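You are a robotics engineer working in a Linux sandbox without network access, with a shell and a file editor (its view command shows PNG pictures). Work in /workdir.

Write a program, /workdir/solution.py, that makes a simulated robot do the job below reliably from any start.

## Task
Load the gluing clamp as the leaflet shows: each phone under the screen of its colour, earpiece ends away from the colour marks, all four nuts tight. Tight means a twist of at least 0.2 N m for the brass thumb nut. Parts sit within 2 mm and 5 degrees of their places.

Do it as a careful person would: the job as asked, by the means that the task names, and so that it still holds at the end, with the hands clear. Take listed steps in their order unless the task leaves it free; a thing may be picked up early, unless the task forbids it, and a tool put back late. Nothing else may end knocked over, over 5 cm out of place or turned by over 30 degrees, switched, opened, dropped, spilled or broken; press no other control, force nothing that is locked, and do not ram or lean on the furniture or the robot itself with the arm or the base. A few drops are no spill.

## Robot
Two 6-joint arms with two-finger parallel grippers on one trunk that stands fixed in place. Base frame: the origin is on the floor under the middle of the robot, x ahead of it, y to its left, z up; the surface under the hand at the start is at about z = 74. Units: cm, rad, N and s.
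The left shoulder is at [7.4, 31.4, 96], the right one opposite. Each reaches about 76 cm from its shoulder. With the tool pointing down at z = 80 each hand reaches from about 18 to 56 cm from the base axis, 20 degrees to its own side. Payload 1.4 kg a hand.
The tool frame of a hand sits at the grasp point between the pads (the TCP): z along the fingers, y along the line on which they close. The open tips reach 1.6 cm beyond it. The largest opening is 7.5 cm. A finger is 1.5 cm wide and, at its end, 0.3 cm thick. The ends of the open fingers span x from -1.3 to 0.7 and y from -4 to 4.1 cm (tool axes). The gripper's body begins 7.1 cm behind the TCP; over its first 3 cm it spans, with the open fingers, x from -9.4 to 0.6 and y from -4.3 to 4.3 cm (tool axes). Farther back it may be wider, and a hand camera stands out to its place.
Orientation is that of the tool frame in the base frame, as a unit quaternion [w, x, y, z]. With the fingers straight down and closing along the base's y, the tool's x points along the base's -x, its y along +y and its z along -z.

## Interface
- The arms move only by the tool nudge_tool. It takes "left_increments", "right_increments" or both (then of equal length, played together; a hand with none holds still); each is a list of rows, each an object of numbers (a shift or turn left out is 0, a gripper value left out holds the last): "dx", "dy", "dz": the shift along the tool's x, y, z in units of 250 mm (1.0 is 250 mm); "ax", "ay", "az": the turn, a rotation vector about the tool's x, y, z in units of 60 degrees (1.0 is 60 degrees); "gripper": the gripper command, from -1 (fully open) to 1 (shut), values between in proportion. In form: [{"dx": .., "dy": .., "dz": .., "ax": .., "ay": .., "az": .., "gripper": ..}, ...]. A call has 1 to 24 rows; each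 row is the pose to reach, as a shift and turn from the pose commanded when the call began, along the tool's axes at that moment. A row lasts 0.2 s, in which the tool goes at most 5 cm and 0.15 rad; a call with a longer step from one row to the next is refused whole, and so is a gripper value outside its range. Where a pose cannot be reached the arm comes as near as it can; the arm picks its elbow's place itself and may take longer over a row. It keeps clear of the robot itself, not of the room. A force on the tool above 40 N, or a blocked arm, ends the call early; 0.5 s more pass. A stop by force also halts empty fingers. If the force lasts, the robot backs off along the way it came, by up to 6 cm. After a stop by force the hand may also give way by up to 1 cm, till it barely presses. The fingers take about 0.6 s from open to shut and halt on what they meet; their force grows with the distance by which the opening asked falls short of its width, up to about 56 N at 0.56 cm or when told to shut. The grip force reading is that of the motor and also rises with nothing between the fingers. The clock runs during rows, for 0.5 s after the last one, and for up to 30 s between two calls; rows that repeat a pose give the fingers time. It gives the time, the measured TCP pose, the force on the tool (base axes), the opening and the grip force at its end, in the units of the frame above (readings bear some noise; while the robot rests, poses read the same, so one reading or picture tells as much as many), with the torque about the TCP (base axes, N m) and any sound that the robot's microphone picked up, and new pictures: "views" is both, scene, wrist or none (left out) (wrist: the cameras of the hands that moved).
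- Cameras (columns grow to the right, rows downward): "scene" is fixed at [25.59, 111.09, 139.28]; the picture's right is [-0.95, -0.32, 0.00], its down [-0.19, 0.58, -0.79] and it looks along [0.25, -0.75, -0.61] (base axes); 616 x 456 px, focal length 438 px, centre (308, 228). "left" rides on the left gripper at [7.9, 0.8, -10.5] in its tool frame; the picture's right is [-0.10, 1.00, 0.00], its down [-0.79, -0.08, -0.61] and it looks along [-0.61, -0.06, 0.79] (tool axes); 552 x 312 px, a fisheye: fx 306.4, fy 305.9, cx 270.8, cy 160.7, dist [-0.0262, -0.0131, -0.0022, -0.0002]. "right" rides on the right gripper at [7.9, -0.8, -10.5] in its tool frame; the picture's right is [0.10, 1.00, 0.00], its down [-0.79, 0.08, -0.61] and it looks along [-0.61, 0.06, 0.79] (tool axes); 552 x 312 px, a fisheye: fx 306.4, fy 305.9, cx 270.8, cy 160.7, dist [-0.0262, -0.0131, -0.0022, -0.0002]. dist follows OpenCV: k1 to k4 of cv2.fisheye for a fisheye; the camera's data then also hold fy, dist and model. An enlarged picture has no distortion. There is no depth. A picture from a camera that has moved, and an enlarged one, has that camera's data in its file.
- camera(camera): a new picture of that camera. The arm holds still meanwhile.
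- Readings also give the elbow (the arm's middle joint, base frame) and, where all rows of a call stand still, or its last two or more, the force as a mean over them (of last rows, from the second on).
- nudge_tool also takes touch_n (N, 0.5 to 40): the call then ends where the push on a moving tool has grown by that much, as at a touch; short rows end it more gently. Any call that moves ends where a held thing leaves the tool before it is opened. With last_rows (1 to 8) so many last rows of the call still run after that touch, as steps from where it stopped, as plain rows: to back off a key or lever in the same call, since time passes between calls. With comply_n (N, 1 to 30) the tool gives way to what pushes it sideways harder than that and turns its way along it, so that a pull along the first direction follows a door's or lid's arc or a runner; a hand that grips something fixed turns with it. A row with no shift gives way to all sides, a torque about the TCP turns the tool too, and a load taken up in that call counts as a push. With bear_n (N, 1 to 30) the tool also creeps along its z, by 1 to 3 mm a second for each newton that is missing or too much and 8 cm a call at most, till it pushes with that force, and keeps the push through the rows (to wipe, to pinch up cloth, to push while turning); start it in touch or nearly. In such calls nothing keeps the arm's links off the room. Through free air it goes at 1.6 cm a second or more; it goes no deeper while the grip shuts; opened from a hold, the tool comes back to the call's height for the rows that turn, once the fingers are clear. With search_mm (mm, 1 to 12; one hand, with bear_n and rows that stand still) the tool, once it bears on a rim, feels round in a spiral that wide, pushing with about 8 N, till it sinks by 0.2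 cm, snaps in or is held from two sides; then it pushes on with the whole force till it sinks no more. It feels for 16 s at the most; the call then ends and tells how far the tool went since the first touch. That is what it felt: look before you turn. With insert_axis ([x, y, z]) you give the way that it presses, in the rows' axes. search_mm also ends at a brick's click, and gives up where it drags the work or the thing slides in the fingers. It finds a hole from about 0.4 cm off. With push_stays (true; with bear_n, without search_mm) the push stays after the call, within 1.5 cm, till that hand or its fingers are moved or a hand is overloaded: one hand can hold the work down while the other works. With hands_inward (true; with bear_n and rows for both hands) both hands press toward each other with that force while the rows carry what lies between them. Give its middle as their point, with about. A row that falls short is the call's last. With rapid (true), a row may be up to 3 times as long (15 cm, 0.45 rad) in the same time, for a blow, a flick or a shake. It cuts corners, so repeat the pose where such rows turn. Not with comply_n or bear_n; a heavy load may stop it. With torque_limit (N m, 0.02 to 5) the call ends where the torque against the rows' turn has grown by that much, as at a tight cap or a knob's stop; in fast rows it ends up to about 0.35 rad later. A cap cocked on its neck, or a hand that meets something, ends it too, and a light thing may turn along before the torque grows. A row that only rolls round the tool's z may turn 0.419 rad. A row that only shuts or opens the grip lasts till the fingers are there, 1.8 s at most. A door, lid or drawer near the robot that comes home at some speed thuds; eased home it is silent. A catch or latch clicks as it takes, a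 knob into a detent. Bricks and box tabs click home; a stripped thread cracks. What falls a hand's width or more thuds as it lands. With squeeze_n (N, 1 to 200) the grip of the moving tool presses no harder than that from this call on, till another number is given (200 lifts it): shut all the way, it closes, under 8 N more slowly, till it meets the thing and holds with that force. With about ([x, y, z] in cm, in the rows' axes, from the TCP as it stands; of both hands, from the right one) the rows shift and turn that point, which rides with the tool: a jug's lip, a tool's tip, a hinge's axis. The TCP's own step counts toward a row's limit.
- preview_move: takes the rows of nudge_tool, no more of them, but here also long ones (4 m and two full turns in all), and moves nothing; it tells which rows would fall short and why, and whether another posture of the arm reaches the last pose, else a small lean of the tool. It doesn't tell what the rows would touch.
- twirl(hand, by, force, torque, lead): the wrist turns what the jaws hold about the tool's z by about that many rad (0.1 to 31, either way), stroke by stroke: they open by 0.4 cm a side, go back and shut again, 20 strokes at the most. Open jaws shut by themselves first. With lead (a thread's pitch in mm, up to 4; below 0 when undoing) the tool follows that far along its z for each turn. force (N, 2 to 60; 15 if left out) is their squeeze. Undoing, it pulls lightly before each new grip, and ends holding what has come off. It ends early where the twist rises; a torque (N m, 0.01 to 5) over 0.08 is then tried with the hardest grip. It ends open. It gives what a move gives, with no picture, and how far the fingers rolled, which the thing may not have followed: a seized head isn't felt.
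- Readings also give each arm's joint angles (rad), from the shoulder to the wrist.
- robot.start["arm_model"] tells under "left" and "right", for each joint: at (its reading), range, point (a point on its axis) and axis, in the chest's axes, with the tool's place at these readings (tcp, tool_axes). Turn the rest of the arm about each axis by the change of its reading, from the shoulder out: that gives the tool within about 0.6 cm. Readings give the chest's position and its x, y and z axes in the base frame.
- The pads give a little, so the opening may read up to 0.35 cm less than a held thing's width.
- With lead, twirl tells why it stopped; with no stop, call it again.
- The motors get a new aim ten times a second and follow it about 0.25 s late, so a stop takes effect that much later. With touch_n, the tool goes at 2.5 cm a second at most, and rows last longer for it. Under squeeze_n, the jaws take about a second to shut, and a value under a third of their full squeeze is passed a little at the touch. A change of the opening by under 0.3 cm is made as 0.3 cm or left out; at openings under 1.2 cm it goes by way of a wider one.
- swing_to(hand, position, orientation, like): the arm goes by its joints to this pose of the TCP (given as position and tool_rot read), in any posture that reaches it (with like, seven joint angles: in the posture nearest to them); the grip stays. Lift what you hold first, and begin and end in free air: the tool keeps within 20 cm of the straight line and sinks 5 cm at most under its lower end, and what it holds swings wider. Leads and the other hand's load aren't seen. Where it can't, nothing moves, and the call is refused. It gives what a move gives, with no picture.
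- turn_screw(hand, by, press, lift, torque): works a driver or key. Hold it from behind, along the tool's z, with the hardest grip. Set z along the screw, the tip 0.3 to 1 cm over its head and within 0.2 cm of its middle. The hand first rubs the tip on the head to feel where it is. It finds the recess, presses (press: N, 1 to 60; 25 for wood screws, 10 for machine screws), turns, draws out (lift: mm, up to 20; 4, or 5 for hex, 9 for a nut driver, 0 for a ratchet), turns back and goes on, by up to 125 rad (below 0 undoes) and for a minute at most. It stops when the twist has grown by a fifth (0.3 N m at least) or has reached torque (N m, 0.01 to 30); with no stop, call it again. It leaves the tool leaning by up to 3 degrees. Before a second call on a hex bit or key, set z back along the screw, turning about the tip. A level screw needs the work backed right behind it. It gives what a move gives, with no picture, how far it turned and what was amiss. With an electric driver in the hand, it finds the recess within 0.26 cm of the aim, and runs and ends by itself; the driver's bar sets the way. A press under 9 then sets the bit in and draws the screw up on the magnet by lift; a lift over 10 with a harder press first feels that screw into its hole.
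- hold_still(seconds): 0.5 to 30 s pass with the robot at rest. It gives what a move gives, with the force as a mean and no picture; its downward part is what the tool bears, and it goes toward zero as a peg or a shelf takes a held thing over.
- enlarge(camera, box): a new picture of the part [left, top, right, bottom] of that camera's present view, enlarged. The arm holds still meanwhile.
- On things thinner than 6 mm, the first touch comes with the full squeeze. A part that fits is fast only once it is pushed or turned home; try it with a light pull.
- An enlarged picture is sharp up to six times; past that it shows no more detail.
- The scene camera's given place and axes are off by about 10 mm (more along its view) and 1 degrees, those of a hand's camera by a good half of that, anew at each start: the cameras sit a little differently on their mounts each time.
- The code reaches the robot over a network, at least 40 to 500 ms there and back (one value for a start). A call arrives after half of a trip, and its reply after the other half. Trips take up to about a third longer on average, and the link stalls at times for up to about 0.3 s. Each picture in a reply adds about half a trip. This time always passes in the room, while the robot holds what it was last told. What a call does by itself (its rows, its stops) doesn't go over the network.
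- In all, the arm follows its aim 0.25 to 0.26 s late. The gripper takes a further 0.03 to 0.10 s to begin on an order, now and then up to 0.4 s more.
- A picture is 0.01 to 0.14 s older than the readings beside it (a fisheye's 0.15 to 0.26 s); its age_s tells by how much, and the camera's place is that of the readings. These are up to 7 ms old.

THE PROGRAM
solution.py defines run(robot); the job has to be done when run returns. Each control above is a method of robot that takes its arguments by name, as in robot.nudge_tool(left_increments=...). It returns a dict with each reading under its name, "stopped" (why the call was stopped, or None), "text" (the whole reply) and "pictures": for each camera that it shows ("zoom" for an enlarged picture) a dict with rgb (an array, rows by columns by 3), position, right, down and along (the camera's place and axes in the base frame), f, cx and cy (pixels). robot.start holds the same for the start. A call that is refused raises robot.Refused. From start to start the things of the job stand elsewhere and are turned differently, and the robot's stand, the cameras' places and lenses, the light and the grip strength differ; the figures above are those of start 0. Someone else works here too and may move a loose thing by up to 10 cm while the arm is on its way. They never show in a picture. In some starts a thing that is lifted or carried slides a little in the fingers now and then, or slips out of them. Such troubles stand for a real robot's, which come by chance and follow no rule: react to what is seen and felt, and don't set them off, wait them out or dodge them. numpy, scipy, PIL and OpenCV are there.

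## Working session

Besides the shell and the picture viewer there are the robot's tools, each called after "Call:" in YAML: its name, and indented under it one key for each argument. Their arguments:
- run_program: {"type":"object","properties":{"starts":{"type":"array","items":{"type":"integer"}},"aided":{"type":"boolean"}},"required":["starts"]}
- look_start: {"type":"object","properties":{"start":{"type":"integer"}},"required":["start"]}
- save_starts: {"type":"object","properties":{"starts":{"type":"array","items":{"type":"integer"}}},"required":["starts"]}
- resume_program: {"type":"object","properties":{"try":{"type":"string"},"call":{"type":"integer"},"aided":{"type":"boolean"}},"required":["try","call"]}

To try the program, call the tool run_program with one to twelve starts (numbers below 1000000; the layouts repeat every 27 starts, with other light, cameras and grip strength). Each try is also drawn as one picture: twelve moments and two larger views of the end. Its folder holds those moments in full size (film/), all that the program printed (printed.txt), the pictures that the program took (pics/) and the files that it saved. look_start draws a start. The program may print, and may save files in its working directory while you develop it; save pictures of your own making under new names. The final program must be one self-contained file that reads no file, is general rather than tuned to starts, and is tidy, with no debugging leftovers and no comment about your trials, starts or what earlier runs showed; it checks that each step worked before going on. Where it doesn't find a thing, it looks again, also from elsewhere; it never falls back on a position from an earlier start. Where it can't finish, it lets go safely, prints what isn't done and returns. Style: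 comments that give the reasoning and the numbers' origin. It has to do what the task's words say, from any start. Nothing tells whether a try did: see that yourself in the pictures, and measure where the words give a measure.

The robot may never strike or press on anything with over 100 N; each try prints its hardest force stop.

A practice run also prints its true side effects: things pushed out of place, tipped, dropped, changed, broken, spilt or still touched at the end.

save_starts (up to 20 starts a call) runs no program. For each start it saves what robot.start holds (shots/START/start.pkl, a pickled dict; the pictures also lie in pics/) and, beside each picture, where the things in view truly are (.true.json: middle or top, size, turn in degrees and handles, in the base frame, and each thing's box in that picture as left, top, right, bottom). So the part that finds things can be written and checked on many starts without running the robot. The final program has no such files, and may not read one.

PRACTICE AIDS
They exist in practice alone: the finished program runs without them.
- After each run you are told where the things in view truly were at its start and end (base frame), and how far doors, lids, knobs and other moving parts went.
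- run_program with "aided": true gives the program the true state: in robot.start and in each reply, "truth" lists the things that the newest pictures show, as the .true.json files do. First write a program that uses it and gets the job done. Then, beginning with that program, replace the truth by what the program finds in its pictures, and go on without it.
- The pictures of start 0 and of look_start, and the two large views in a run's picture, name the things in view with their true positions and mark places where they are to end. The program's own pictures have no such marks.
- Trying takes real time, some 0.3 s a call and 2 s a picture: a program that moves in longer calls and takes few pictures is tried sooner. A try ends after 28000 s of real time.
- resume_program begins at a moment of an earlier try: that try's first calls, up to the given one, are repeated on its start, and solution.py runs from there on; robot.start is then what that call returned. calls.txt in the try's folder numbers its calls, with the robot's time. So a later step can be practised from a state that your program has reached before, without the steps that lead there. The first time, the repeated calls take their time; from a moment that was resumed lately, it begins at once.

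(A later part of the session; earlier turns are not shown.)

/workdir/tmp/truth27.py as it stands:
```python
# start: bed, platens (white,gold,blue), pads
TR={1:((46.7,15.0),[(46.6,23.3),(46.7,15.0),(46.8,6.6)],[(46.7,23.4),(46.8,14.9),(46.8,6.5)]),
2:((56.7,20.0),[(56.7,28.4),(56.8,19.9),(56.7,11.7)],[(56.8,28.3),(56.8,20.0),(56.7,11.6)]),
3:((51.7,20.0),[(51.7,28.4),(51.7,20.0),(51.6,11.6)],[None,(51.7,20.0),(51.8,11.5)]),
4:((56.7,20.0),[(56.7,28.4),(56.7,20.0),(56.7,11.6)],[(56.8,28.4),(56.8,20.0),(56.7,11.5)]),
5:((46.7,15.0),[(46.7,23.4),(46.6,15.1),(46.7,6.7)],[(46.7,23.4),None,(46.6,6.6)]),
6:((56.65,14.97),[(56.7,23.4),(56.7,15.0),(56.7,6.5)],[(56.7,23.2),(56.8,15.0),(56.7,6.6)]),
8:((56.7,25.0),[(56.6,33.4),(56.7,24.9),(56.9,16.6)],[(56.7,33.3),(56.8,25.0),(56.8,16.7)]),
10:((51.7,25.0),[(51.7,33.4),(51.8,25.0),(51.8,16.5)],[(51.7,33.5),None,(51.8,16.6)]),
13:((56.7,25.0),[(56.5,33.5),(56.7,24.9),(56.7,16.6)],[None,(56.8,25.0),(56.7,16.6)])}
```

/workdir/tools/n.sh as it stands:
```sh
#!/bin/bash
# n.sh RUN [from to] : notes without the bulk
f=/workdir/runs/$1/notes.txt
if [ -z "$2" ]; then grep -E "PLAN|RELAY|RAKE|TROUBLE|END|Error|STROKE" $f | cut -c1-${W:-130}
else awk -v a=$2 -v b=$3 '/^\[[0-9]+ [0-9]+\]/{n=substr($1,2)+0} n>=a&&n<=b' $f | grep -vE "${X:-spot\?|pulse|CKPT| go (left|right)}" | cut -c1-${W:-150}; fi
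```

```bash
cd /workdir; W=200 tools/n.sh 027_start12 180 300
```

```text
[180 369]   held 0.79 0.71 727 [ 0.02  0.00  0.03 -0.00  0.02  0.00] [0.01 0.00 0.00]
[180 369]   bed 0.70 145 [ 0.09  0.19  0.17  0.00 -0.01  0.00] [0.02 0.01 0.01]
[180 369] miss [ 0.12 -0.28  0.69 -0.64  0.77 -0.15]
[187 380]   held 0.76 0.72 702 [-0.01 -0.00  0.00  0.00  0.00 -0.00] [0.01 0.00 0.00]
[187 380]   bed 0.75 136 [ 0.01 -0.16 -0.01 -0.00  0.00 -0.00] [0.02 0.01 0.02]
[187 380] miss [0.20 0.04 0.61 0.47 0.26 0.03]
[189 385] hop [-0.05 -0.69  1.41 -0.90 -0.31 -0.07] [-0.12  0.02  0.01] [-0.01 -0.46 -1.21  0.09  0.14  0.03] [0.40 1.47 0.81 0.65 0.65 0.86]
[191 390] hop [ 0.03 -0.23  0.62 -0.01 -0.05 -0.20] [-0.23  0.06 -0.13] [-0.02 -0.34 -1.50  0.09  0.16  0.13] [0.40 1.50 0.73 0.65 0.64 0.84]
[195 394]   held 0.78 0.74 722 [ 0.00  0.00  0.00 -0.00  0.00 -0.00] [0.01 0.00 0.00]
[195 394]   bed 0.72 126 [-0.03  0.05 -0.02 -0.00  0.00  0.00] [0.02 0.01 0.01]
[195 394] miss [ 0.35 -0.22  1.13 -0.11 -1.27  0.03]
[196 396] lower 1.13 3.61 [-0.31  0.20 -1.16  0.01  0.02  0.00] [-2.8, 1.8, 1.2]
[197 396]   held 0.79 0.64 734 [ 0.01  0.00  0.02 -0.00  0.01  0.00] [0.01 0.00 0.00]
[197 396]   bed 0.68 149 [-0.06  0.02 -0.18 -0.00  0.00 -0.00] [0.01 0.01 0.02]
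[197 396] miss [ 0.10 -0.03  0.17  0.51  0.18  0.19]
[199 399]   held 0.80 0.75 746 [ 0.02 -0.00 -0.00 -0.00  0.00 -0.00] [0.01 0.00 0.00]
[199 399]   bed 0.71 155 [ 0.02  0.01  0.00  0.00 -0.00  0.00] [0.01 0.01 0.02]
[199 399] miss [ 0.11 -0.03  0.10  0.53  0.42  0.16]
[201 405] hop [ 0.02  0.38 -0.32  0.18  0.17 -0.10] [-0.02  0.05 -0.22] [-0.03 -0.54 -1.34  0.00  0.08  0.18] [0.40 1.45 0.78 0.67 0.66 0.82]
[204 407]   held 0.78 0.71 725 [-0.02 -0.00  0.00  0.00 -0.00 -0.00] [0.01 0.00 0.00]
[204 407]   bed 0.65 143 [ 0.08  0.10  0.23  0.00 -0.00  0.00] [0.02 0.01 0.01]
[204 407] miss [ 0.18 -0.26  0.73 -0.33 -0.69 -0.11]
[209 414]   held 0.76 0.68 709 [ 0.00 -0.00 -0.00 -0.00 -0.00 -0.00] [0.01 0.00 0.00]
[209 414]   bed 0.67 120 [ 0.01 -0.06 -0.03 -0.00 -0.00 -0.00] [0.02 0.01 0.02]
[209 414] miss [ 0.28 -0.08  0.86  0.22 -0.92  0.09]
[211 417]   held 0.76 0.68 705 [ 0.00  0.00  0.00  0.00 -0.00  0.00] [0.01 0.00 0.00]
[211 417]   bed 0.67 121 [-0.03  0.01 -0.01  0.00  0.00  0.00] [0.02 0.01 0.02]
[211 417] miss [ 0.27 -0.12  0.87  0.11 -0.88  0.04]
[212 420] lower 0.87 3.28 [-0.29  0.03 -0.94  0.01  0.01 -0.00] [-7.3, 3.5, 1.3]
[213 420]   held 0.76 0.70 704 [ 0.00 -0.00 -0.00  0.00  0.00  0.00] [0.01 0.00 0.00]
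[213 420]   bed 0.68 156 [-0.09 -0.06 -0.15  0.00  0.00 -0.00] [0.01 0.01 0.02]
[213 420] miss [ 0.07 -0.01  0.09  0.42 -0.27  0.05]
[216 424]   spot blue phone 0.75 0.75 0.99 710 [ 0.13 -0.16  0.18 -0.00 -0.00 -0.00]
[216 424]   bed 0.68 150 [ 0.06 -0.14  0.12 -0.00 -0.00 -0.00] [0.01 0.01 0.02]
[216 424]   free 0.75 0.76 [ 0.10 -0.02  0.04  0.12 -0.11  0.07]
[216 424] CHECK blue phone [ 0.14 -0.03  0.03  0.02 -0.05  0.04]
[217 428] direct cost 2.17
[217 428] PLAN blue phone [61.46  7.34 76.45] to [ 0.00 -8.40  0.62] hold [0.32 0.00 0.96] 34.00 roll 0.38
[219 431]   spot blue phone 0.93 0.95 0.92 439 [ 0.01 -0.14 -0.22 -0.00  0.00 -0.00]
[220 431]   spot blue phone 0.92 0.98 0.96 671 [-0.03  0.02  0.04 -0.00 -0.00  0.00]
[220 431]   bed 0.79 171 [-0.01 -0.11 -0.16 -0.00  0.00 -0.00] [0.02 0.01 0.02]
[220 431]   free 0.92 0.92 [ 0.10 -0.02  0.01  0.12 -0.03  0.03]
[220 431] CHECK blue phone [ 0.10 -0.02  0.00  0.02 -0.04  0.04]
[222 436]   bed 0.88 513 [ 0.26  0.36  0.22  0.00 -0.00  0.00] [0.01 0.01 0.02]
[222 436] INSPECT gold phone 0.96 0.97 1.00 305 [-0.03 -0.02 -0.00 -0.00  0.05 -0.12]
[222 436] INSPECT blue phone 0.99 0.96 0.97 217 [-0.02 -0.08 -0.00  0.01  0.05 -0.03]
[222 436] INSPECT white phone 0.98 0.98 0.92 253 [-0.03  0.04 -0.00 -0.01  0.05 -0.15]
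[222 436] direct cost 0.71
[222 436] PLAN white screen [47.01 -5.69 75.12] to [0.00 8.40 0.92] hold [-0.87  0.00  1.42] 23.00 roll 0.44
[224 440]   spot white screen 0.94 0.91 1.00 207 [ 0.12  0.03  0.45  0.00 -0.01 -3.12]
[224 440] direct cost 4.30
[224 440] RELAY left white screen [47.13 -5.66 75.57] to [46.49 46.32 74.22] -58.77 hold [ 2.15 -0.00  1.47] 16.00
[226 449]   spot white screen 0.89 0.91 1.00 195 [ 0.04  0.24 -0.02 -0.02 -0.02 -3.14]
[226 449] direct cost 0.71
[226 449] PLAN white screen [47.17 -5.41 75.54] to [0.00 8.40 0.92] hold [-0.87  0.00  1.42] 23.00 roll 0.44
[228 451]   spot white screen 0.88 0.90 1.00 193 [-0.11 -0.21  0.21 -0.00 -0.01 -0.01]
[229 455] hop [-0.00 -0.35 -0.48  0.00 -0.21  0.14] [ 0.22 -0.30  0.56] [-0.06 -0.15 -1.12  0.53  0.12  0.03] [0.41 1.45 0.92 0.70 0.66 0.86]
[230 455]   spot white screen 0.97 0.88 0.98 276 [ 0.10  0.25 -0.22  0.00  0.00  0.01]
[231 459] hop [ 0.03 -0.00 -0.92  0.57  0.32 -0.05] [ 0.22 -0.11  0.43] [-0.08 -0.15 -0.72  0.25 -0.04  0.06] [0.41 1.45 1.02 0.77 0.70 0.85]
[234 464] lower 1.67 4.05 [-0.42  0.32 -1.67  0.02  0.02 -0.00] [-1.2, 0.8, 1.3]
[235 464]   spot white screen 0.93 0.88 0.99 297 [-0.06 -0.06  0.02  0.00 -0.00  0.00]
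[237 465]   spot white screen 0.93 0.85 0.99 297 [-0.02 -0.01  0.02 -0.00 -0.00 -0.00]
[237 465] before grip 157.00 [ 0.02  0.06 -0.37  0.01  0.00 -0.00]
[239 468] gripped 5.15 12.10 [ 0.02 -0.01 -0.28  0.01  0.00 -0.00]
[241 470]   held 0.86 0.88 250 [ 0.06  0.00  0.09 -0.00 -0.01 -0.00] [0.02 0.01 0.01]
[241 470] carry at 78.72
[244 477]   held 0.96 0.88 279 [-0.04  0.00  0.00 -0.00  0.00  0.00] [0.02 0.00 0.01]
[244 477]   bed 0.81 210 [ 0.09  0.43 -0.04  0.00  0.00  0.00] [0.01 0.01 0.01]
[244 477] miss [-0.20 -0.35  2.30 -0.40 -0.04  0.11]
[245 481] hop [-0.13  0.18  0.21 -0.27 -0.10 -0.13] [-0.04  0.11 -0.25] [-0.01 -0.14 -1.03  0.18  0.01  0.12] [0.40 1.45 1.04 0.69 0.69 0.84]
[248 484]   held 0.96 0.88 278 [ 0.01 -0.00  0.01  0.01 -0.00 -0.00] [0.02 0.00 0.01]
[248 484]   bed 0.81 216 [ 0.07 -0.06  0.14 -0.00 -0.00  0.00] [0.01 0.01 0.01]
[248 484] miss [ 0.29  0.02  0.80  0.14 -1.12 -0.19]
[253 489]   held 0.95 0.88 277 [ 0.00 -0.00 -0.00  0.00  0.00 -0.00] [0.02 0.00 0.01]
[253 489]   bed 0.82 200 [-0.05 -0.14 -0.01  0.00 -0.00 -0.00] [0.01 0.01 0.01]
[253 489] miss [ 0.32  0.12  0.83  0.44 -1.18  0.33]
[258 495]   held 0.96 0.86 279 [-0.01 -0.00  0.00  0.00  0.00  0.00] [0.02 0.00 0.01]
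[258 495]   bed 0.78 201 [ 0.04  0.16 -0.00 -0.00  0.00  0.00] [0.01 0.01 0.01]
[258 495] miss [ 0.28 -0.21  0.86 -0.39 -1.03 -0.04]
[259 498] lower 0.86 3.18 [-0.31 -0.08 -0.88  0.00  0.02 -0.00] [-5.1, 1.8, 1.8]
[260 498]   held 0.94 0.89 274 [ 0.00  0.00 -0.01 -0.00 -0.00 -0.00] [0.02 0.01 0.01]
[260 498]   bed 0.80 198 [-0.10 -0.11 -0.14 -0.00  0.00 -0.00] [0.01 0.01 0.01]
[260 498] miss [ 0.05 -0.17  0.11 -0.33 -0.29 -0.06]
[262 499]   held 0.95 0.89 276 [ 0.00 -0.00 -0.00  0.00  0.00 -0.00] [0.02 0.00 0.01]
[262 499]   bed 0.74 204 [ 0.01 -0.00 -0.03  0.00  0.00  0.00] [0.01 0.01 0.01]
[262 499] miss [ 0.05 -0.17  0.10 -0.28 -0.29 -0.08]
[264 504] hop [ 0.24  0.22  0.45 -0.44  0.03  0.19] [-0.14 -0.22 -0.39] [-0.13 -0.25 -1.25  0.40 -0.00  0.03] [0.43 1.42 0.99 0.63 0.69 0.86]
[272 513]   held 0.96 0.88 277 [ 0.02  0.00  0.00 -0.00 -0.00  0.00] [0.02 0.00 0.01]
[272 513]   bed 0.78 209 [ 0.10  0.11  0.20  0.00 -0.00  0.00] [0.01 0.00 0.01]
[272 513] miss [ 0.42 -0.10  0.73  0.61 -1.29 -0.11]
[275 516]   held 0.95 0.89 276 [ 0.00  0.00 -0.00 -0.00 -0.00 -0.00] [0.02 0.01 0.01]
[275 516]   bed 0.80 206 [ 0.00  0.01 -0.01  0.00 -0.00 -0.00] [0.01 0.01 0.01]
[275 516] miss [ 0.27 -0.01  0.71  0.61 -1.00 -0.05]
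[276 519] lower 0.71 2.97 [-0.22  0.06 -0.73  0.00  0.01  0.00] [-3.9, 0.4, 2.2]
[277 519]   held 0.97 0.89 281 [-0.02 -0.00  0.01  0.00  0.00 -0.00] [0.02 0.01 0.01]
[277 519]   bed 0.80 204 [-0.04  0.04 -0.17 -0.00  0.00  0.00] [0.01 0.01 0.01]
[277 519] miss [ 0.06  0.01  0.15  0.81 -0.34 -0.06]
[279 521]   held 0.96 0.89 282 [-0.00 -0.00  0.00  0.00  0.00  0.00] [0.02 0.01 0.01]
[279 521]   bed 0.76 209 [-0.03 -0.02 -0.02 -0.00  0.00 -0.00] [0.01 0.01 0.01]
[279 521] miss [ 0.07  0.01  0.16  0.84 -0.37 -0.05]
[282 523]   spot white screen 0.85 0.89 1.00 264 [ 0.23 -0.03  0.13  0.00 -0.00  0.00]
[282 523]   bed 0.78 247 [ 0.07  0.02  0.17 -0.00 -0.00  0.00] [0.01 0.00 0.01]
[282 523]   free 0.85 0.88 [ 0.16 -0.05 -0.03  0.12 -0.10 -0.02]
[282 523] CHECK white screen [ 0.13 -0.05 -0.01  0.02 -0.00 -0.05]
[283 526] direct cost 0.71
[283 526] PLAN white screen [61.27 24.42 76.50] to [0.00 8.40 0.92] hold [-0.87  0.00  1.42] 23.00 roll 0.24
[285 529]   spot white screen 0.87 0.89 1.00 192 [-0.02  0.03 -0.18 -0.00 -0.00  0.00]
[286 529]   spot white screen 0.92 0.90 1.00 237 [ 0.03  0.01  0.00 -0.00 -0.00  0.00]
[286 529]   bed 0.87 284 [ 0.01  0.02 -0.13 -0.00  0.00  0.00] [0.01 0.00 0.01]
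[286 529]   free 0.92 0.93 [ 0.18 -0.04 -0.08  0.08 -0.24  0.00]
[286 529] CHECK white screen [ 0.11 -0.04 -0.01  0.01 -0.02 -0.11]
[287 533] hop [ 0.02  0.59 -1.20  0.82  0.20  0.02] [ 0.11  0.02 -0.00] [-0.14 -0.54 -0.45 -0.23 -0.10  0.01] [0.43 1.35 1.09 0.72 0.72 0.86]
[288 533]   spot white screen 0.88 0.91 1.00 276 [-0.02 -0.01  0.04 -0.00 -0.00 -0.00]
[293 541] lower 1.18 3.39 [-0.39  0.05 -1.44  0.00  0.02  0.00] [-2.8, -0.6, 1.0]
[294 541]   spot white screen 0.86 0.88 0.99 272 [-0.02 -0.01  0.04  0.00  0.00  0.00]
[294 541] before grip 157.00 [ 0.08  0.06 -0.11  0.00  0.00  0.00]
[296 543] gripped 5.54 14.90 [ 0.12  0.08 -0.00  0.00  0.00  0.00]
[296 543] TROUBLE the fingers missed the white screen
[298 547] direct cost 3.02
[298 547] PLAN white screen [61.23 24.43 76.41] to [0.00 8.40 0.92] hold [0.96 0.00 1.35] 29.00 roll 0.29
[300 550]   spot white screen 0.86 0.90 0.91 169 [ 0.08 -0.18  0.18 -0.00 -0.01 -0.01]
```

```bash
cd /workdir; cat tmp/acc.py; ls runs/027_start12 | grep -v ck_; grep "CHECK" runs/027_start12/notes.txt
```

```text
import re,numpy as np
exec(open('tmp/truth27.py').read())
num=lambda s:[float(x) for x in re.findall(r'-?\d+\.\d+',s)]
rows={'pad':[],'platen':[]}
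for s,(bed,pl,pa) in TR.items():
    got={}
    for l in open(f'runs/027_start{s}/notes.txt'):
        b=l.split('] ',1)[-1]
        if b.startswith('PLAN'): v=num(b); kind=b.split()[1]; k=int(round(1-v[4]/8.4)); tilt=v[9]; along=v[6]
        if b.startswith('miss'): m=num(b)
        if b.startswith('  free'): fr=num(b)[2:]
        if b.startswith('CHECK') and kind in rows: got[kind,k]=(tilt,along,m[:3],fr[:3],num(b)[:2],l.split()[0][1:])
    for (kind,k),g in got.items():
        t=(pl if kind=='platen' else pa)[k]
        if t: rows[kind].append([s,k,int(g[5]),g[0],g[1],*g[2],*g[3],*g[4],t[0]-bed[0],t[1]-bed[1]-8.4*(1-k)])
np.set_printoptions(precision=2,suppress=True,linewidth=200)
for kind,r in rows.items():
    r=np.array(r); print(kind,'start k call tilt along | held uvw | free uvw | check uv | truth uv')
    if kind=='platen': print('\n'.join('%2d %d %4d %2.0f %4.1f |%5.2f %5.2f %5.2f |%5.2f %5.2f %5.2f |%5.2f %5.2f |%5.2f %5.2f'%tuple(x) for x in r))
    for name,c in (('held',5),('free',8),('check',11),('zero',None)):
        e=r[:,13:15]-(r[:,c:c+2] if c else 0); print('  truth-',name,e.mean(0),e.std(0))
calls.txt
film
film.png
log.pkl
notes.txt
pics
printed.txt
seen.pkl
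solution.py
[111 256] CHECK gold phone [ 0.05  0.02  0.01  0.01 -0.01  0.01]
[154 320] CHECK white phone [ 0.10 -0.00  0.01  0.00 -0.07 -0.16]
[216 424] CHECK blue phone [ 0.14 -0.03  0.03  0.02 -0.05  0.04]
[220 431] CHECK blue phone [ 0.10 -0.02  0.00  0.02 -0.04  0.04]
[282 523] CHECK white screen [ 0.13 -0.05 -0.01  0.02 -0.00 -0.05]
[286 529] CHECK white screen [ 0.11 -0.04 -0.01  0.01 -0.02 -0.11]
[301 550] CHECK white screen [ 0.13  0.03 -0.01  0.01 -0.03 -0.08]
[312 567] CHECK white screen [ 0.10 -0.01 -0.01  0.01 -0.01 -0.14]
[376 669] CHECK blue screen [ 0.16 -0.06  0.00 -0.02 -0.03  0.05]
[380 674] CHECK blue screen [ 0.13 -0.07  0.00 -0.01 -0.01 -0.01]
[398 708] CHECK blue screen [ 0.17 -0.06 -0.00 -0.00  0.08 -0.05]
[422 766] CHECK blue screen [ 0.14 -0.06  0.00 -0.02  0.07 -0.03]
[443 803] CHECK blue screen [ 0.12 -0.05  0.00 -0.00 -0.02 -0.00]
[457 828] CHECK blue screen [ 0.15 -0.05 -0.00  0.00  0.00 -0.02]
```

```bash
cd /workdir; tail -40 runs/027_start12/printed.txt | cut -c1-250
```

```text
Trying again: the fingers missed the white screen
Trying again: the fingers missed the white screen
Trying again: the fingers missed the blue screen
Trying again: the blue screen does not lie between the fingers as planned
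Trying again: the fingers missed the blue screen
Trying again: the fingers missed the blue screen
Not done: the fingers missed the blue screen. Not in place: gold screen, blue screen, pad, pad, pad, platen, platen, platen, bar, bar, nut, nut, nut, nut; the nuts are not all tight.
```

```bash
cd /workdir; cat tmp/truth27.py; python3 tmp/acc.py; for s in 1 2 3 4 5 6 8 9 10 11 12 13; do echo "start $s"; grep "CHECK" runs/027_start$s/notes.txt | grep -E "phone|screen" | awk '{printf "%s %s u%s %s v%s| ", $4,$5,$6,$7,$8}' | tr -d '['; echo; done
```

```text
# start: bed, platens (white,gold,blue), pads
TR={1:((46.7,15.0),[(46.6,23.3),(46.7,15.0),(46.8,6.6)],[(46.7,23.4),(46.8,14.9),(46.8,6.5)]),
2:((56.7,20.0),[(56.7,28.4),(56.8,19.9),(56.7,11.7)],[(56.8,28.3),(56.8,20.0),(56.7,11.6)]),
3:((51.7,20.0),[(51.7,28.4),(51.7,20.0),(51.6,11.6)],[None,(51.7,20.0),(51.8,11.5)]),
4:((56.7,20.0),[(56.7,28.4),(56.7,20.0),(56.7,11.6)],[(56.8,28.4),(56.8,20.0),(56.7,11.5)]),
5:((46.7,15.0),[(46.7,23.4),(46.6,15.1),(46.7,6.7)],[(46.7,23.4),None,(46.6,6.6)]),
6:((56.65,14.97),[(56.7,23.4),(56.7,15.0),(56.7,6.5)],[(56.7,23.2),(56.8,15.0),(56.7,6.6)]),
8:((56.7,25.0),[(56.6,33.4),(56.7,24.9),(56.9,16.6)],[(56.7,33.3),(56.8,25.0),(56.8,16.7)]),
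10:((51.7,25.0),[(51.7,33.4),(51.8,25.0),(51.8,16.5)],[(51.7,33.5),None,(51.8,16.6)]),
13:((56.7,25.0),[(56.5,33.5),(56.7,24.9),(56.7,16.6)],[None,(56.8,25.0),(56.7,16.6)])}
pad start k call tilt along | held uvw | free uvw | check uv | truth uv
  truth- held [ 0.05 -0.03] [0.05 0.07]
  truth- free [ 0.02 -0.01] [0.05 0.04]
  truth- check [ 0.01 -0.01] [0.05 0.04]
  truth- zero [ 0.05 -0.02] [0.06 0.07]
platen start k call tilt along | held uvw | free uvw | check uv | truth uv
 1 0  413 23 -1.4 |-0.02 -0.03  0.03 |-0.03 -0.03 -0.02 |-0.04 -0.03 |-0.10 -0.10
 1 1  487  0 -1.1 |-0.02  0.03 -0.01 |-0.02  0.04 -0.02 |-0.02  0.04 | 0.00  0.00
 1 2  541  8  1.4 | 0.06  0.03  0.06 | 0.05  0.04 -0.03 | 0.04  0.04 | 0.10  0.00
 2 0  496 34 -0.7 |-0.05  0.06 -0.02 |-0.04  0.06 -0.02 |-0.04  0.06 | 0.00 -0.00
 2 1  555  8 -1.4 | 0.03 -0.05  0.03 | 0.02 -0.04 -0.05 |-0.01 -0.04 | 0.10 -0.10
 2 2  615 16 -1.1 |-0.01  0.00 -0.01 |-0.01  0.02 -0.04 |-0.03  0.02 | 0.00  0.10
 3 0  426 29  1.0 |-0.02 -0.01 -0.04 |-0.02 -0.01 -0.04 |-0.04  0.01 | 0.00 -0.00
 3 1  488  0 -1.1 | 0.02  0.01 -0.02 | 0.02  0.00 -0.07 |-0.00  0.01 | 0.00  0.00
 3 2  625 39  3.8 |-0.05  0.03  0.04 |-0.05  0.04 -0.04 |-0.08  0.04 |-0.10  0.00
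 4 0  484 34 -0.7 | 0.00 -0.01 -0.01 |-0.01 -0.01 -0.02 |-0.00 -0.00 | 0.00 -0.00
 4 1  550  8 -1.4 | 0.05 -0.02 -0.04 | 0.06 -0.02 -0.04 | 0.05 -0.01 | 0.00  0.00
 4 2  611 16 -1.1 | 0.01 -0.03  0.02 | 0.01 -0.03 -0.03 |-0.00 -0.03 | 0.00  0.00
 5 0  385 29 -1.0 | 0.02  0.02 -0.00 | 0.04  0.02 -0.01 | 0.02  0.02 | 0.00 -0.00
 5 1  429  0  1.1 |-0.05  0.04 -0.02 |-0.04  0.04 -0.02 |-0.05  0.04 |-0.10  0.10
 5 2  477  8  1.4 |-0.00  0.05 -0.01 |-0.00  0.05 -0.03 |-0.02  0.05 | 0.00  0.10
 6 0  530  8 -1.9 | 0.02  0.02  0.06 | 0.03  0.02 -0.04 | 0.00  0.03 | 0.05  0.03
 6 1  586 16 -1.1 | 0.01  0.01 -0.02 | 0.03  0.01 -0.04 | 0.00  0.01 | 0.05  0.03
 6 2  775 23  1.4 | 0.01 -0.05 -0.02 | 0.02 -0.04 -0.04 |-0.01 -0.04 | 0.05 -0.07
 8 0  463 29 -1.0 |-0.03 -0.00 -0.01 |-0.02 -0.00 -0.01 |-0.03 -0.00 |-0.10 -0.00
 8 1  496  8 -1.9 | 0.04 -0.03  0.00 |-0.03 -0.03 -0.05 |-0.05 -0.02 | 0.00 -0.10
 8 2  551 16 -1.1 | 0.03  0.02  0.04 | 0.10  0.01 -0.02 | 0.10  0.01 | 0.20  0.00
10 0  502 16 -1.1 | 0.03  0.01  0.01 | 0.04  0.00 -0.01 | 0.04  0.00 | 0.00 -0.00
10 1  547 29 -2.0 | 0.01 -0.04  0.01 | 0.05 -0.04 -0.03 | 0.04 -0.04 | 0.10  0.00
10 2  672 23  1.4 | 0.03 -0.03  0.02 | 0.05 -0.01 -0.01 | 0.05 -0.01 | 0.10 -0.10
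13 0  488 23 -1.4 |-0.04  0.03 -0.03 |-0.06  0.03 -0.03 |-0.08  0.04 |-0.20  0.10
13 1  529 39 -2.3 | 0.02 -0.01  0.01 | 0.02 -0.00 -0.02 |-0.01 -0.01 | 0.00 -0.10
13 2  584 16  1.1 | 0.04 -0.00 -0.00 | 0.03  0.01 -0.03 | 0.01  0.01 | 0.00  0.00
  truth- held [ 0.   -0.01] [0.06 0.05]
  truth- free [-0.   -0.01] [0.05 0.05]
  truth- check [ 0.01 -0.01] [0.05 0.05]
  truth- zero [ 0.01 -0.  ] [0.08 0.06]
start 1
gold phone u 0.01 v-0.02| white phone u 0.03 v0.01| blue phone u 0.09 v-0.01| white screen u 0.00 v0.02| blue screen u 0.05 v-0.00| gold screen u 0.04 v-0.01| 
start 2
gold phone u 0.04 v-0.00| white phone u 0.04 v-0.02| blue phone u 0.07 v-0.02| white screen u 0.03 v-0.03| blue screen u 0.06 v-0.02| gold screen u 0.05 v0.00| 
start 3
gold phone u 0.02 v0.01| white phone u 0.05 v-0.02| blue phone u 0.06 v0.02| white screen u 0.03 v-0.01| blue screen u 0.04 v0.00| gold screen u 0.10 v-0.03| 
start 4
gold phone u 0.03 v0.01| white phone u 0.03 v-0.04| blue phone u 0.08 v0.01| white screen u 0.02 v-0.02| blue screen u 0.08 v0.02| gold screen u 0.04 v0.01| 
start 5
gold phone u 0.01 v0.00| white phone u 0.05 v0.03| blue phone u 0.07 v0.00| white screen u 0.01 v-0.00| blue screen u 0.01 v0.01| gold screen u-0.02 0.03 v-0.00| 
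start 6
white phone u 0.05 v0.02| gold phone u 0.06 v-0.00| blue phone u 0.08 v-0.01| white screen u 0.05 v0.02| blue screen u 0.11 v0.00| gold screen u 0.02 v-0.01| 
start 8
white phone u 0.04 v0.03| gold phone u 0.04 v0.03| blue phone u 0.07 v-0.02| white screen u 0.04 v0.01| blue screen u 0.07 v-0.05| gold screen u 0.05 v0.00| 
start 9
gold phone u 0.02 v-0.02| white phone u 0.04 v0.01| blue phone u 0.04 v-0.01| white screen u 0.00 v0.01| blue screen u 0.01 v-0.02| gold screen u-0.00 0.00 v-0.00| 
start 10
gold phone u 0.02 v0.03| white phone u 0.05 v0.00| blue phone u 0.10 v-0.01| white screen u 0.04 v-0.01| blue screen u 0.00 v-0.33| blue screen u 0.06 v-0.34| blue screen u 0.07 v-0.02| gold screen u 0.07 v0.00| 
start 11
blue phone u 0.04 v-0.01| gold phone u 0.02 v0.01| white phone u 0.04 v0.02| white screen u 0.03 v0.01| blue screen u 0.07 v-0.02| 
start 12
gold phone u 0.05 v0.02| white phone u 0.10 v-0.00| blue phone u 0.14 v-0.03| blue phone u 0.10 v-0.02| white screen u 0.13 v-0.05| white screen u 0.11 v-0.04| white screen u 0.13 v0.03| white screen u 0.10 v-0.01| blue screen u 0.16 v-0.06| blue screen u 0.13 v-0.07| blue screen u 0.17 v-0.06| blue screen u 0.14 v-0.06| blue screen u 0.12 v-0.05| blue screen u 0.15 v-0.05| 
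start 13
gold phone u 0.03 v0.00| white phone u 0.08 v-0.00| blue phone u 0.04 v0.02| white screen u 0.07 v-0.00| blue screen u 0.07 v0.01| gold screen u 0.04 v-0.01| 
```

```bash
cd /workdir; cat tools/lp.py; cat tools/ov.py; cat dev/wrap.py; cat tmp/pics.py; cat tmp/ck.py
```

```text
"usage: lp.py run cols scale idx...  : montage of logged pictures -> tmp/a.png (idx 'all' or a:b)"
import sys,pickle,numpy as np,cv2,glob
run,cols,sc=sys.argv[1],int(sys.argv[2]),float(sys.argv[3])
L=pickle.load(open(f'/workdir/runs/{run}/log.pkl','rb')); ims=[]; idx=[]
for a in sys.argv[4:]:
    idx+=list(range(len(L))) if a=='all' else list(range(int(a.split(':')[0]),min(len(L),int(a.split(':')[1])+1))) if ':' in a else [int(a)]
for i in idx:
    for k,p in L[i][3].items():
        im=p['rgb'] if 'rgb' in p else cv2.imdecode(p['png'],1)
        im=cv2.resize(np.asarray(im),None,fx=sc,fy=sc,interpolation=cv2.INTER_AREA if sc<1 else cv2.INTER_CUBIC).copy()
        cv2.putText(im,f'{i} {k}',(4,14),0,.5,(255,255,0),1); ims.append(im)
rows=[]
for r in range(0,len(ims),cols):
    R=ims[r:r+cols]; h=max(i.shape[0] for i in R)
    rows.append(np.hstack([np.pad(i,((0,h-i.shape[0]),(0,0),(0,0))) for i in R]))
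w=max(r.shape[1] for r in rows)
cv2.imwrite('/workdir/tmp/a.png',np.vstack([np.pad(r,((0,0),(0,w-r.shape[1]),(0,0))) for r in rows])[...,::-1])
"usage: ov.py run cols scale idx|a:b ... : logged pictures with the fitted models -> tmp/a.png"
exec(open('/workdir/dev/common.py').read())
run,cols,sc=sys.argv[1],int(sys.argv[2]),float(sys.argv[3]); d=f'/workdir/runs/{run}/'
L=pickle.load(open(d+'log.pkl','rb')); S=pickle.load(open(d+'seen.pkl','rb')); ims=[]; idx=[]
SH={s.name:s for s in [BED,*COUNT]}
for a in sys.argv[4:]:
    idx+=list(range(int(a.split(':')[0]),min(len(L),int(a.split(':')[1])+1))) if ':' in a else [int(a)]
for i in idx:
    for k,p in L[i][3].items():
        p['rgb']=cv2.imdecode(p['png'],1); mine=[s for s in S if s[0]==i]; pic=Picture(p)
        if mine: pic.hand=[(b,inv(mine[0][4])) for b in finger_bodies(mine[0][5])]
        im=pic.rgb.copy()
        for s in mine:
            others=[(SH[o[1]].solids[0],o[2]) for o in mine if o[1]!=s[1] and o[1]!='bed']
            e=pic.edges(SH[s[1]],s[2],.004,others)
            if e is None: continue
            P,al,rays,g,w=e; uv=pic.pixel(apply(s[2],P)); q=pic.pixel(rays*10)
            for a,b,ww in zip(uv,q,w): cv2.circle(im,tuple(int(v) for v in (a-.5)*16),12,(0,255,0) if ww>0 and norm(a-b)<1.2 else (255,0,255),-1,cv2.LINE_AA,4)
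        im=cv2.resize(im,None,fx=sc,fy=sc,interpolation=cv2.INTER_AREA if sc<1 else cv2.INTER_CUBIC)
        cv2.putText(im,f'{i} '+' '.join('%s %d'%(s[1].split()[-1],100*s[3]) for s in mine),(4,14),0,.5,(255,255,0),1); ims.append(im)
sheet(ims,cols)


# ---- dev wrapper
import pickle, time, base64, zlib, sys, traceback, io
np.set_printoptions(suppress=True, precision=2, linewidth=220, floatmode='fixed')
LOG = None
NOTES = sys.stdout
RESUME = globals().get('RESUME')
STOP = None; MOST = 6
def note(*a):
    print('[%d %.0f]' % (LOG.n, LOG.t) if LOG else '', *[('%.2f' % x if isinstance(x, (float, np.floating)) else x) for x in a], file=NOTES, flush=True)
class Log:
    def __init__(s, robot):
        s.r = robot; s.L = []; s.start = robot.start; s.Refused = robot.Refused; s.n = 0; s.t = 0; s.seen = []; s.base = 0
        s.add('start', {}, robot.start, 0)
    def add(s, n, k, r, dt):
        pics = {c: dict({a: b for a, b in p.items() if a != 'rgb'}, png=cv2.imencode('.jpg', np.asarray(p['rgb']), [1, 97, cv2.IMWRITE_JPEG_SAMPLING_FACTOR, 0x111111])[1]) for c, p in (r.get('pictures') or {}).items()}
        s.L.append((n, k, dict({a: b for a, b in r.items() if a not in ('pictures', 'text')}, real=dt), pics)); s.t = r.get('time_s', s.t)
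    def __getattr__(s, n):
        if n.startswith('__'): raise AttributeError(n)
        f = getattr(s.r, n)
        def g(**k):
            t = time.time()
            try: r = f(**k)
            except s.Refused as e:
                note('REFUSED', n, e); s.n += 1; s.add(n, k, {}, 0); raise
            s.n += 1; s.add(n, k, r, time.time() - t); return r
        return g
    def save(s): pickle.dump(s.L, open('log.pkl', 'wb')); pickle.dump(s.seen, open('seen.pkl', 'wb'))
def shown(p, shape, seen): LOG.seen.append((p.n, shape.name, inv(p.T) @ seen.T, seen.share, inv(p.hand[0][1]) @ p.T, p.opening))
def all_shapes(): return {s.name: s for s in globals().values() if isinstance(s, Shape)} | {s.name: s for s in COUNT}
class Pk(pickle.Pickler):
    def persistent_id(s, o):
        if isinstance(o, Shape): return ('shape', o.name)
        if isinstance(o, Log): return ('log', 0)
        if isinstance(o, type) and globals().get(o.__name__) is o and not o.__module__.startswith(('scipy', 'numpy')): return ('class', o.__name__)
        if isinstance(o, dict) and 'pictures' in o: return ('dict', {k: v for k, v in o.items() if k != 'pictures'})
class Unpk(pickle.Unpickler):
    def persistent_load(s, p): return all_shapes()[p[1]] if p[0] == 'shape' else LOG if p[0] == 'log' else globals()[p[1]] if p[0] == 'class' else p[1]
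def ckpt(H, label=''):
    n = LOG.base + LOG.n
    with open('ck_%d.pkl' % n, 'wb') as f: Pk(f).dump((n, H.__dict__))
    note('CKPT', n, label)
def restore(cls):
    H = cls.__new__(cls); LOG.base, H.__dict__ = Unpk(io.BytesIO(zlib.decompress(base64.b64decode(RESUME)))).load(); return H
real_run = globals().get('run')
def run(robot):
    global LOG, NOTES
    NOTES = open('notes.txt', 'w')
    LOG = Log(robot); t = time.time(); c = time.process_time()
    try: (globals().get('experiment') or real_run)(LOG)
    except Exception as e: traceback.print_exc(file=NOTES); print('CRASH', repr(e))
    finally:
        note('END real %.0f cpu %.0f' % (time.time() - t, time.process_time() - c)); LOG.save()
exec(open('tmp/ck.py').read())
from functools import lru_cache
@lru_cache(20)
def logs(run):
    L=pickle.load(open(f'runs/{run}/log.pkl','rb')); seen=pickle.load(open(f'runs/{run}/seen.pkl','rb'))
    cks=sorted(int(f.split('_')[-1][:-4]) for f in glob.glob(f'runs/{run}/ck_*.pkl'))
    return L,seen,cks
@lru_cache(50)
def job(run,n): return load(f'runs/{run}/ck_{n}.pkl')
def state(run,n):
    cks=logs(run)[2]; return job(run,max([c for c in cks if c<=n] or cks[:1]))
def pic(run,n):
    L=logs(run)[0]; H=state(run,n)
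    k,p=next(iter(L[n][3].items())); P=Picture(dict(p,rgb=cv2.imdecode(p['png'],1))); side=L[n][1]['camera']; arm=getattr(H,side)
    k=max(i for i in range(n) if side+'_joint angles' in L[i][2]); q0,o0=arm.q,arm.opening; arm.take(L[k][2])
    P.arm,P.q,P.opening,P.n=arm,arm.q,arm.opening,n; arm.q,arm.opening=q0,o0
    return arm.locate(P)
exec(open('dev/common.py').read())
exec(open('dev/wrap.py').read())
def note(*a): print(*[('%.2f' % x if isinstance(x, (float, np.floating)) else x) for x in a])
def shown(*a): pass
def load(path):
    H=Job.__new__(Job); n,H.__dict__=Unpk(open(path,'rb')).load(); return H
MOST=3
```

```bash
cd /workdir; cat > tmp/free.py <<'E'
import re,glob,numpy as np
num=lambda s:[float(x) for x in re.findall(r'-?\d+\.\d+',s)]
R={}
for f in sorted(glob.glob('runs/027_start*/notes.txt')):
    for l in open(f):
        b=l.split('] ',1)[-1]
        if b.startswith('  free'): fr=num(b)
        if b.startswith('CHECK'):
            k=b.split('[')[0].split()[-1]
            R.setdefault(k,[]).append((f.split('start')[1].split('/')[0],l.split()[0][1:],(fr if k not in('bar','nut') else [])+num(b)))
np.set_printoptions(precision=2,suppress=True,linewidth=200)
for k,r in R.items():
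    a=np.array([x[2] for x in r]); m=np.median(a,0); s=1.48*np.median(abs(a-m),0)+0.01
    print(k,len(a),'\n med',m,'\n sd ',s)
    for x,row in zip(r,a):
        if (abs(row-m)/s).max()>(4.5 if k not in ('bar','nut') else 3): print('   ',x[0],x[1],row)
E
python3 tmp/free.py
```

```text
phone 37 
 med [ 0.88  0.88  0.04  0.    0.01  0.05 -0.1   0.04  0.04  0.    0.01  0.01 -0.07  0.04] 
 sd  [0.04 0.04 0.02 0.02 0.02 0.05 0.07 0.1  0.04 0.02 0.02 0.02 0.05 0.08]
    11 243 [ 0.86  0.86  0.04  0.02  0.    0.36 -0.28  0.1   0.04  0.02  0.01  0.03 -0.13  0.06]
screen 44 
 med [ 0.86  0.85  0.07 -0.01 -0.02  0.04 -0.14  0.01  0.05 -0.01  0.    0.   -0.04 -0.01] 
 sd  [0.07 0.05 0.05 0.04 0.05 0.14 0.13 0.11 0.05 0.04 0.01 0.02 0.03 0.12]
    10 307 [ 0.85  0.52  0.   -0.33  0.1  -1.11 -0.07 -1.86  0.   -0.33  0.1  -1.11 -0.07 -1.86]
    10 311 [ 0.87  0.82 -0.   -0.33  0.1  -1.22  0.05 -1.84  0.06 -0.34  0.01 -0.02 -0.04 -1.9 ]
pad 31 
 med [ 0.86  0.84  0.04 -0.01  0.01  0.07 -0.09  0.05  0.04 -0.01  0.    0.   -0.04  0.04] 
 sd  [0.07 0.07 0.07 0.04 0.02 0.2  0.1  0.17 0.08 0.04 0.01 0.02 0.05 0.17]
    2 369 [ 0.78  0.81  0.1  -0.04 -0.    0.22 -0.29 -0.91  0.09 -0.04  0.    0.01 -0.12 -0.92]
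    3 318 [ 0.81  0.74  0.05  0.05  0.01  0.54 -0.09 -0.2   0.05  0.05  0.01  0.54 -0.09 -0.2 ]
    3 381 [ 0.98  0.99  0.08 -0.06  0.08 -0.22  0.58  0.05  0.11 -0.06  0.   -0.01  0.01  0.01]
    5 307 [ 0.86  0.8  -0.02 -0.02  0.05  0.1   0.14  0.21 -0.02 -0.02  0.05  0.1   0.14  0.21]
    9 294 [ 0.71  0.63  0.01 -0.04 -0.    0.18 -0.28 -0.07  0.01 -0.04 -0.    0.18 -0.28 -0.07]
platen 30 
 med [ 0.91  0.9   0.02  0.   -0.03  0.03  0.   -0.04  0.    0.01 -0.01  0.01  0.03 -0.04] 
 sd  [0.05 0.05 0.05 0.05 0.02 0.2  0.09 0.15 0.07 0.05 0.01 0.02 0.05 0.15]
    1 487 [ 0.8   0.64 -0.02  0.04 -0.02  0.    0.05 -0.08 -0.02  0.04 -0.02  0.    0.05 -0.08]
    10 646 [ 0.98  0.97  0.32 -0.29 -0.03 -0.08  0.06  0.15  0.3  -0.29 -0.01  0.    0.05  0.14]
    6 750 [ 0.71  0.69  0.06 -0.05  0.15 -0.24  0.98 -0.14  0.21 -0.11 -0.    0.    0.08 -0.03]
bar 20 
 med [-0.04  0.15  0.15  0.38 -0.03  0.06] 
 sd  [0.06 0.18 0.13 0.45 0.25 0.12]
    3 672 [-0.02 -0.52 -0.06  0.77 -0.04 -0.11]
    3 920 [0.1  0.12 0.18 0.45 0.76 0.06]
nut 32 
 med [-0.04  0.01  0.04  0.06  0.48  0.  ] 
 sd  [0.04 0.02 0.09 0.19 0.31 0.01]
    1 772 [-0.04  0.09  0.2   0.18  0.86  0.  ]
    10 1030 [-0.01  0.09  0.03  0.15  0.33  0.  ]
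    10 1103 [-0.01  0.07  0.06 -0.59  0.97 -0.01]
    2 882 [-0.05  0.01 -0.05  0.67  0.01  0.  ]
    3 1038 [-0.03 -0.01 -0.03 -0.4   1.43 -0.01]
    5 656 [-0.07 -0.    0.11  0.67  0.23  0.  ]
```

```bash
cd /workdir; W=170 X="pulse|CKPT| go (left|right)|hop" tools/n.sh 027_start4 690 740 | head -90
```

```text
[690 1312] lower 0.61 2.85 [ 0.03 -0.11 -0.43 -0.00 -0.00  0.00] [4.4, -1.0, 3.2]
[691 1312]   held 0.87 0.88 177 [-0.00 -0.03  0.01  0.00 -0.00 -0.00] [0.00 0.23 0.03]
[691 1312]   bed 0.95 141 [ 0.04 -0.16 -0.09  0.00 -0.01  0.00] [0.03 0.07 0.10]
[691 1312] miss [-0.00 -0.10 -2.23  0.80  1.09 -0.12]
[694 1315]   spot? bar 0.96 0.92 0.55 296 [ 0.02  0.21  0.39  0.01  0.01 -0.00]
[694 1315]   spot? bar 0.96 0.92 0.55 296 [ 0.02  0.21  0.39  0.01  0.01 -0.00]
[694 1315]   spot? bar 0.96 0.92 0.56 297 [ 0.02  0.18  0.39  0.01  0.01 -0.00]
[694 1315]   spot? bar 0.96 0.92 0.55 296 [ 0.02  0.22  0.39  0.01  0.01 -0.00]
[694 1315]   spot bar 0.96 0.92 0.56 297 [ 0.02  0.18  0.39  0.01  0.01 -0.00]
[694 1315]   bed 0.95 123 [ 0.04 -0.10  0.04 -0.00 -0.00 -0.00] [0.03 0.07 0.11]
[694 1315] CHECK bar [-0.01  0.27  0.35  0.66  0.71  0.06]
[695 1318] direct cost inf
[697 1322]   spot? bar 0.70 0.39 0.63 129 [-0.06  0.50 -0.07 -0.03  0.46 -0.01]
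[697 1322]   spot? bar 0.70 0.33 0.81 149 [ 1.84 -2.09 -2.99 -0.06  0.05 -0.04]
[697 1322]   spot? bar 0.76 0.61 0.59 130 [-0.88  2.17  0.44  0.00  0.10  0.01]
[697 1322]   spot? bar 0.76 0.62 0.59 129 [-0.78  1.92  0.26  0.00  0.06  0.01]
[697 1322]   spot? bar 0.54 0.37 0.82 118 [-0.62 -3.48  0.13 -0.00  0.00  0.01]
[697 1322]   spot bar 0.76 0.62 0.59 129 [-0.78  1.92  0.26  0.00  0.06  0.01]
[699 1326]   spot? bar 0.71 0.22 1.00 182 [-0.17 -0.55 -0.21 -0.00  0.14 -0.01]
[699 1326]   spot? bar 0.74 0.32 1.00 191 [ 0.74 -0.58 -1.44 -0.00 -0.06 -0.01]
[699 1326]   spot? bar 0.90 0.43 1.00 232 [ 0.62 -1.94 -1.25  0.00 -0.03 -0.01]
[699 1326]   spot? bar 0.75 0.33 1.00 193 [ 0.82 -0.68 -1.55 -0.00 -0.09 -0.01]
[699 1326]   spot bar 0.90 0.43 1.00 232 [ 0.62 -1.94 -1.25  0.00 -0.03 -0.01]
[701 1330] stock 
  bar [52.65 20.80 79.07] 91 t2 n1 v0.14 -
[703 1335] stock 
  bar [52.65 20.80 79.07] 91 t2 n2 v0.23 -
[706 1344] stock 
  bar [52.65 20.80 79.07] 91 t2 n2 v0.23 - 
  bar [60.16 20.38 78.96] 91 t1 n1 v0.11 -
[708 1349] stock 
  bar [52.65 20.80 79.07] 91 t2 n2 v0.23 - 
  bar [60.16 20.38 78.96] 91 t1 n1 v0.11 - 
  bar [52.96 18.97 77.80] 91 t1 n1 v0.09 -
[710 1354] stock 
  bar [52.65 20.80 79.07] 91 t2 n2 v0.23 - 
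  bar [60.16 20.38 78.96] 91 t1 n1 v0.11 - 
  bar [52.96 18.97 77.80] 91 t1 n1 v0.09 -
[710 1354] far bar 4.11 5.60
[710 1354] direct cost inf
[712 1360] stock
[714 1364] stock
[716 1369] stock
[718 1374] stock
[721 1383] stock
[723 1388] stock
[725 1393] stock 
  bar [52.55 21.14 79.10] 91 t1 n1 v0.16 -
[727 1399] stock 
  bar [52.55 21.14 79.10] 91 t1 n1 v0.16 -
[731 1409] stock 
  bar [52.55 21.14 79.10] 91 t1 n1 v0.16 -
[733 1412] stock 
  bar [52.55 21.14 79.10] 91 t1 n1 v0.16 -
[735 1416] stock 
  bar [52.55 21.14 79.10] 91 t1 n1 v0.16 -
[737 1420] stock 
  bar [52.55 21.14 79.10] 91 t1 n1 v0.16 -
[740 1429] stock 
  bar [52.55 21.14 79.10] 91 t1 n1 v0.16 -
```

```bash
cd /workdir; timeout 200 python3 tools/ov.py 027_start4 3 0.75 694:706; echo
```

```text
(no output)
```

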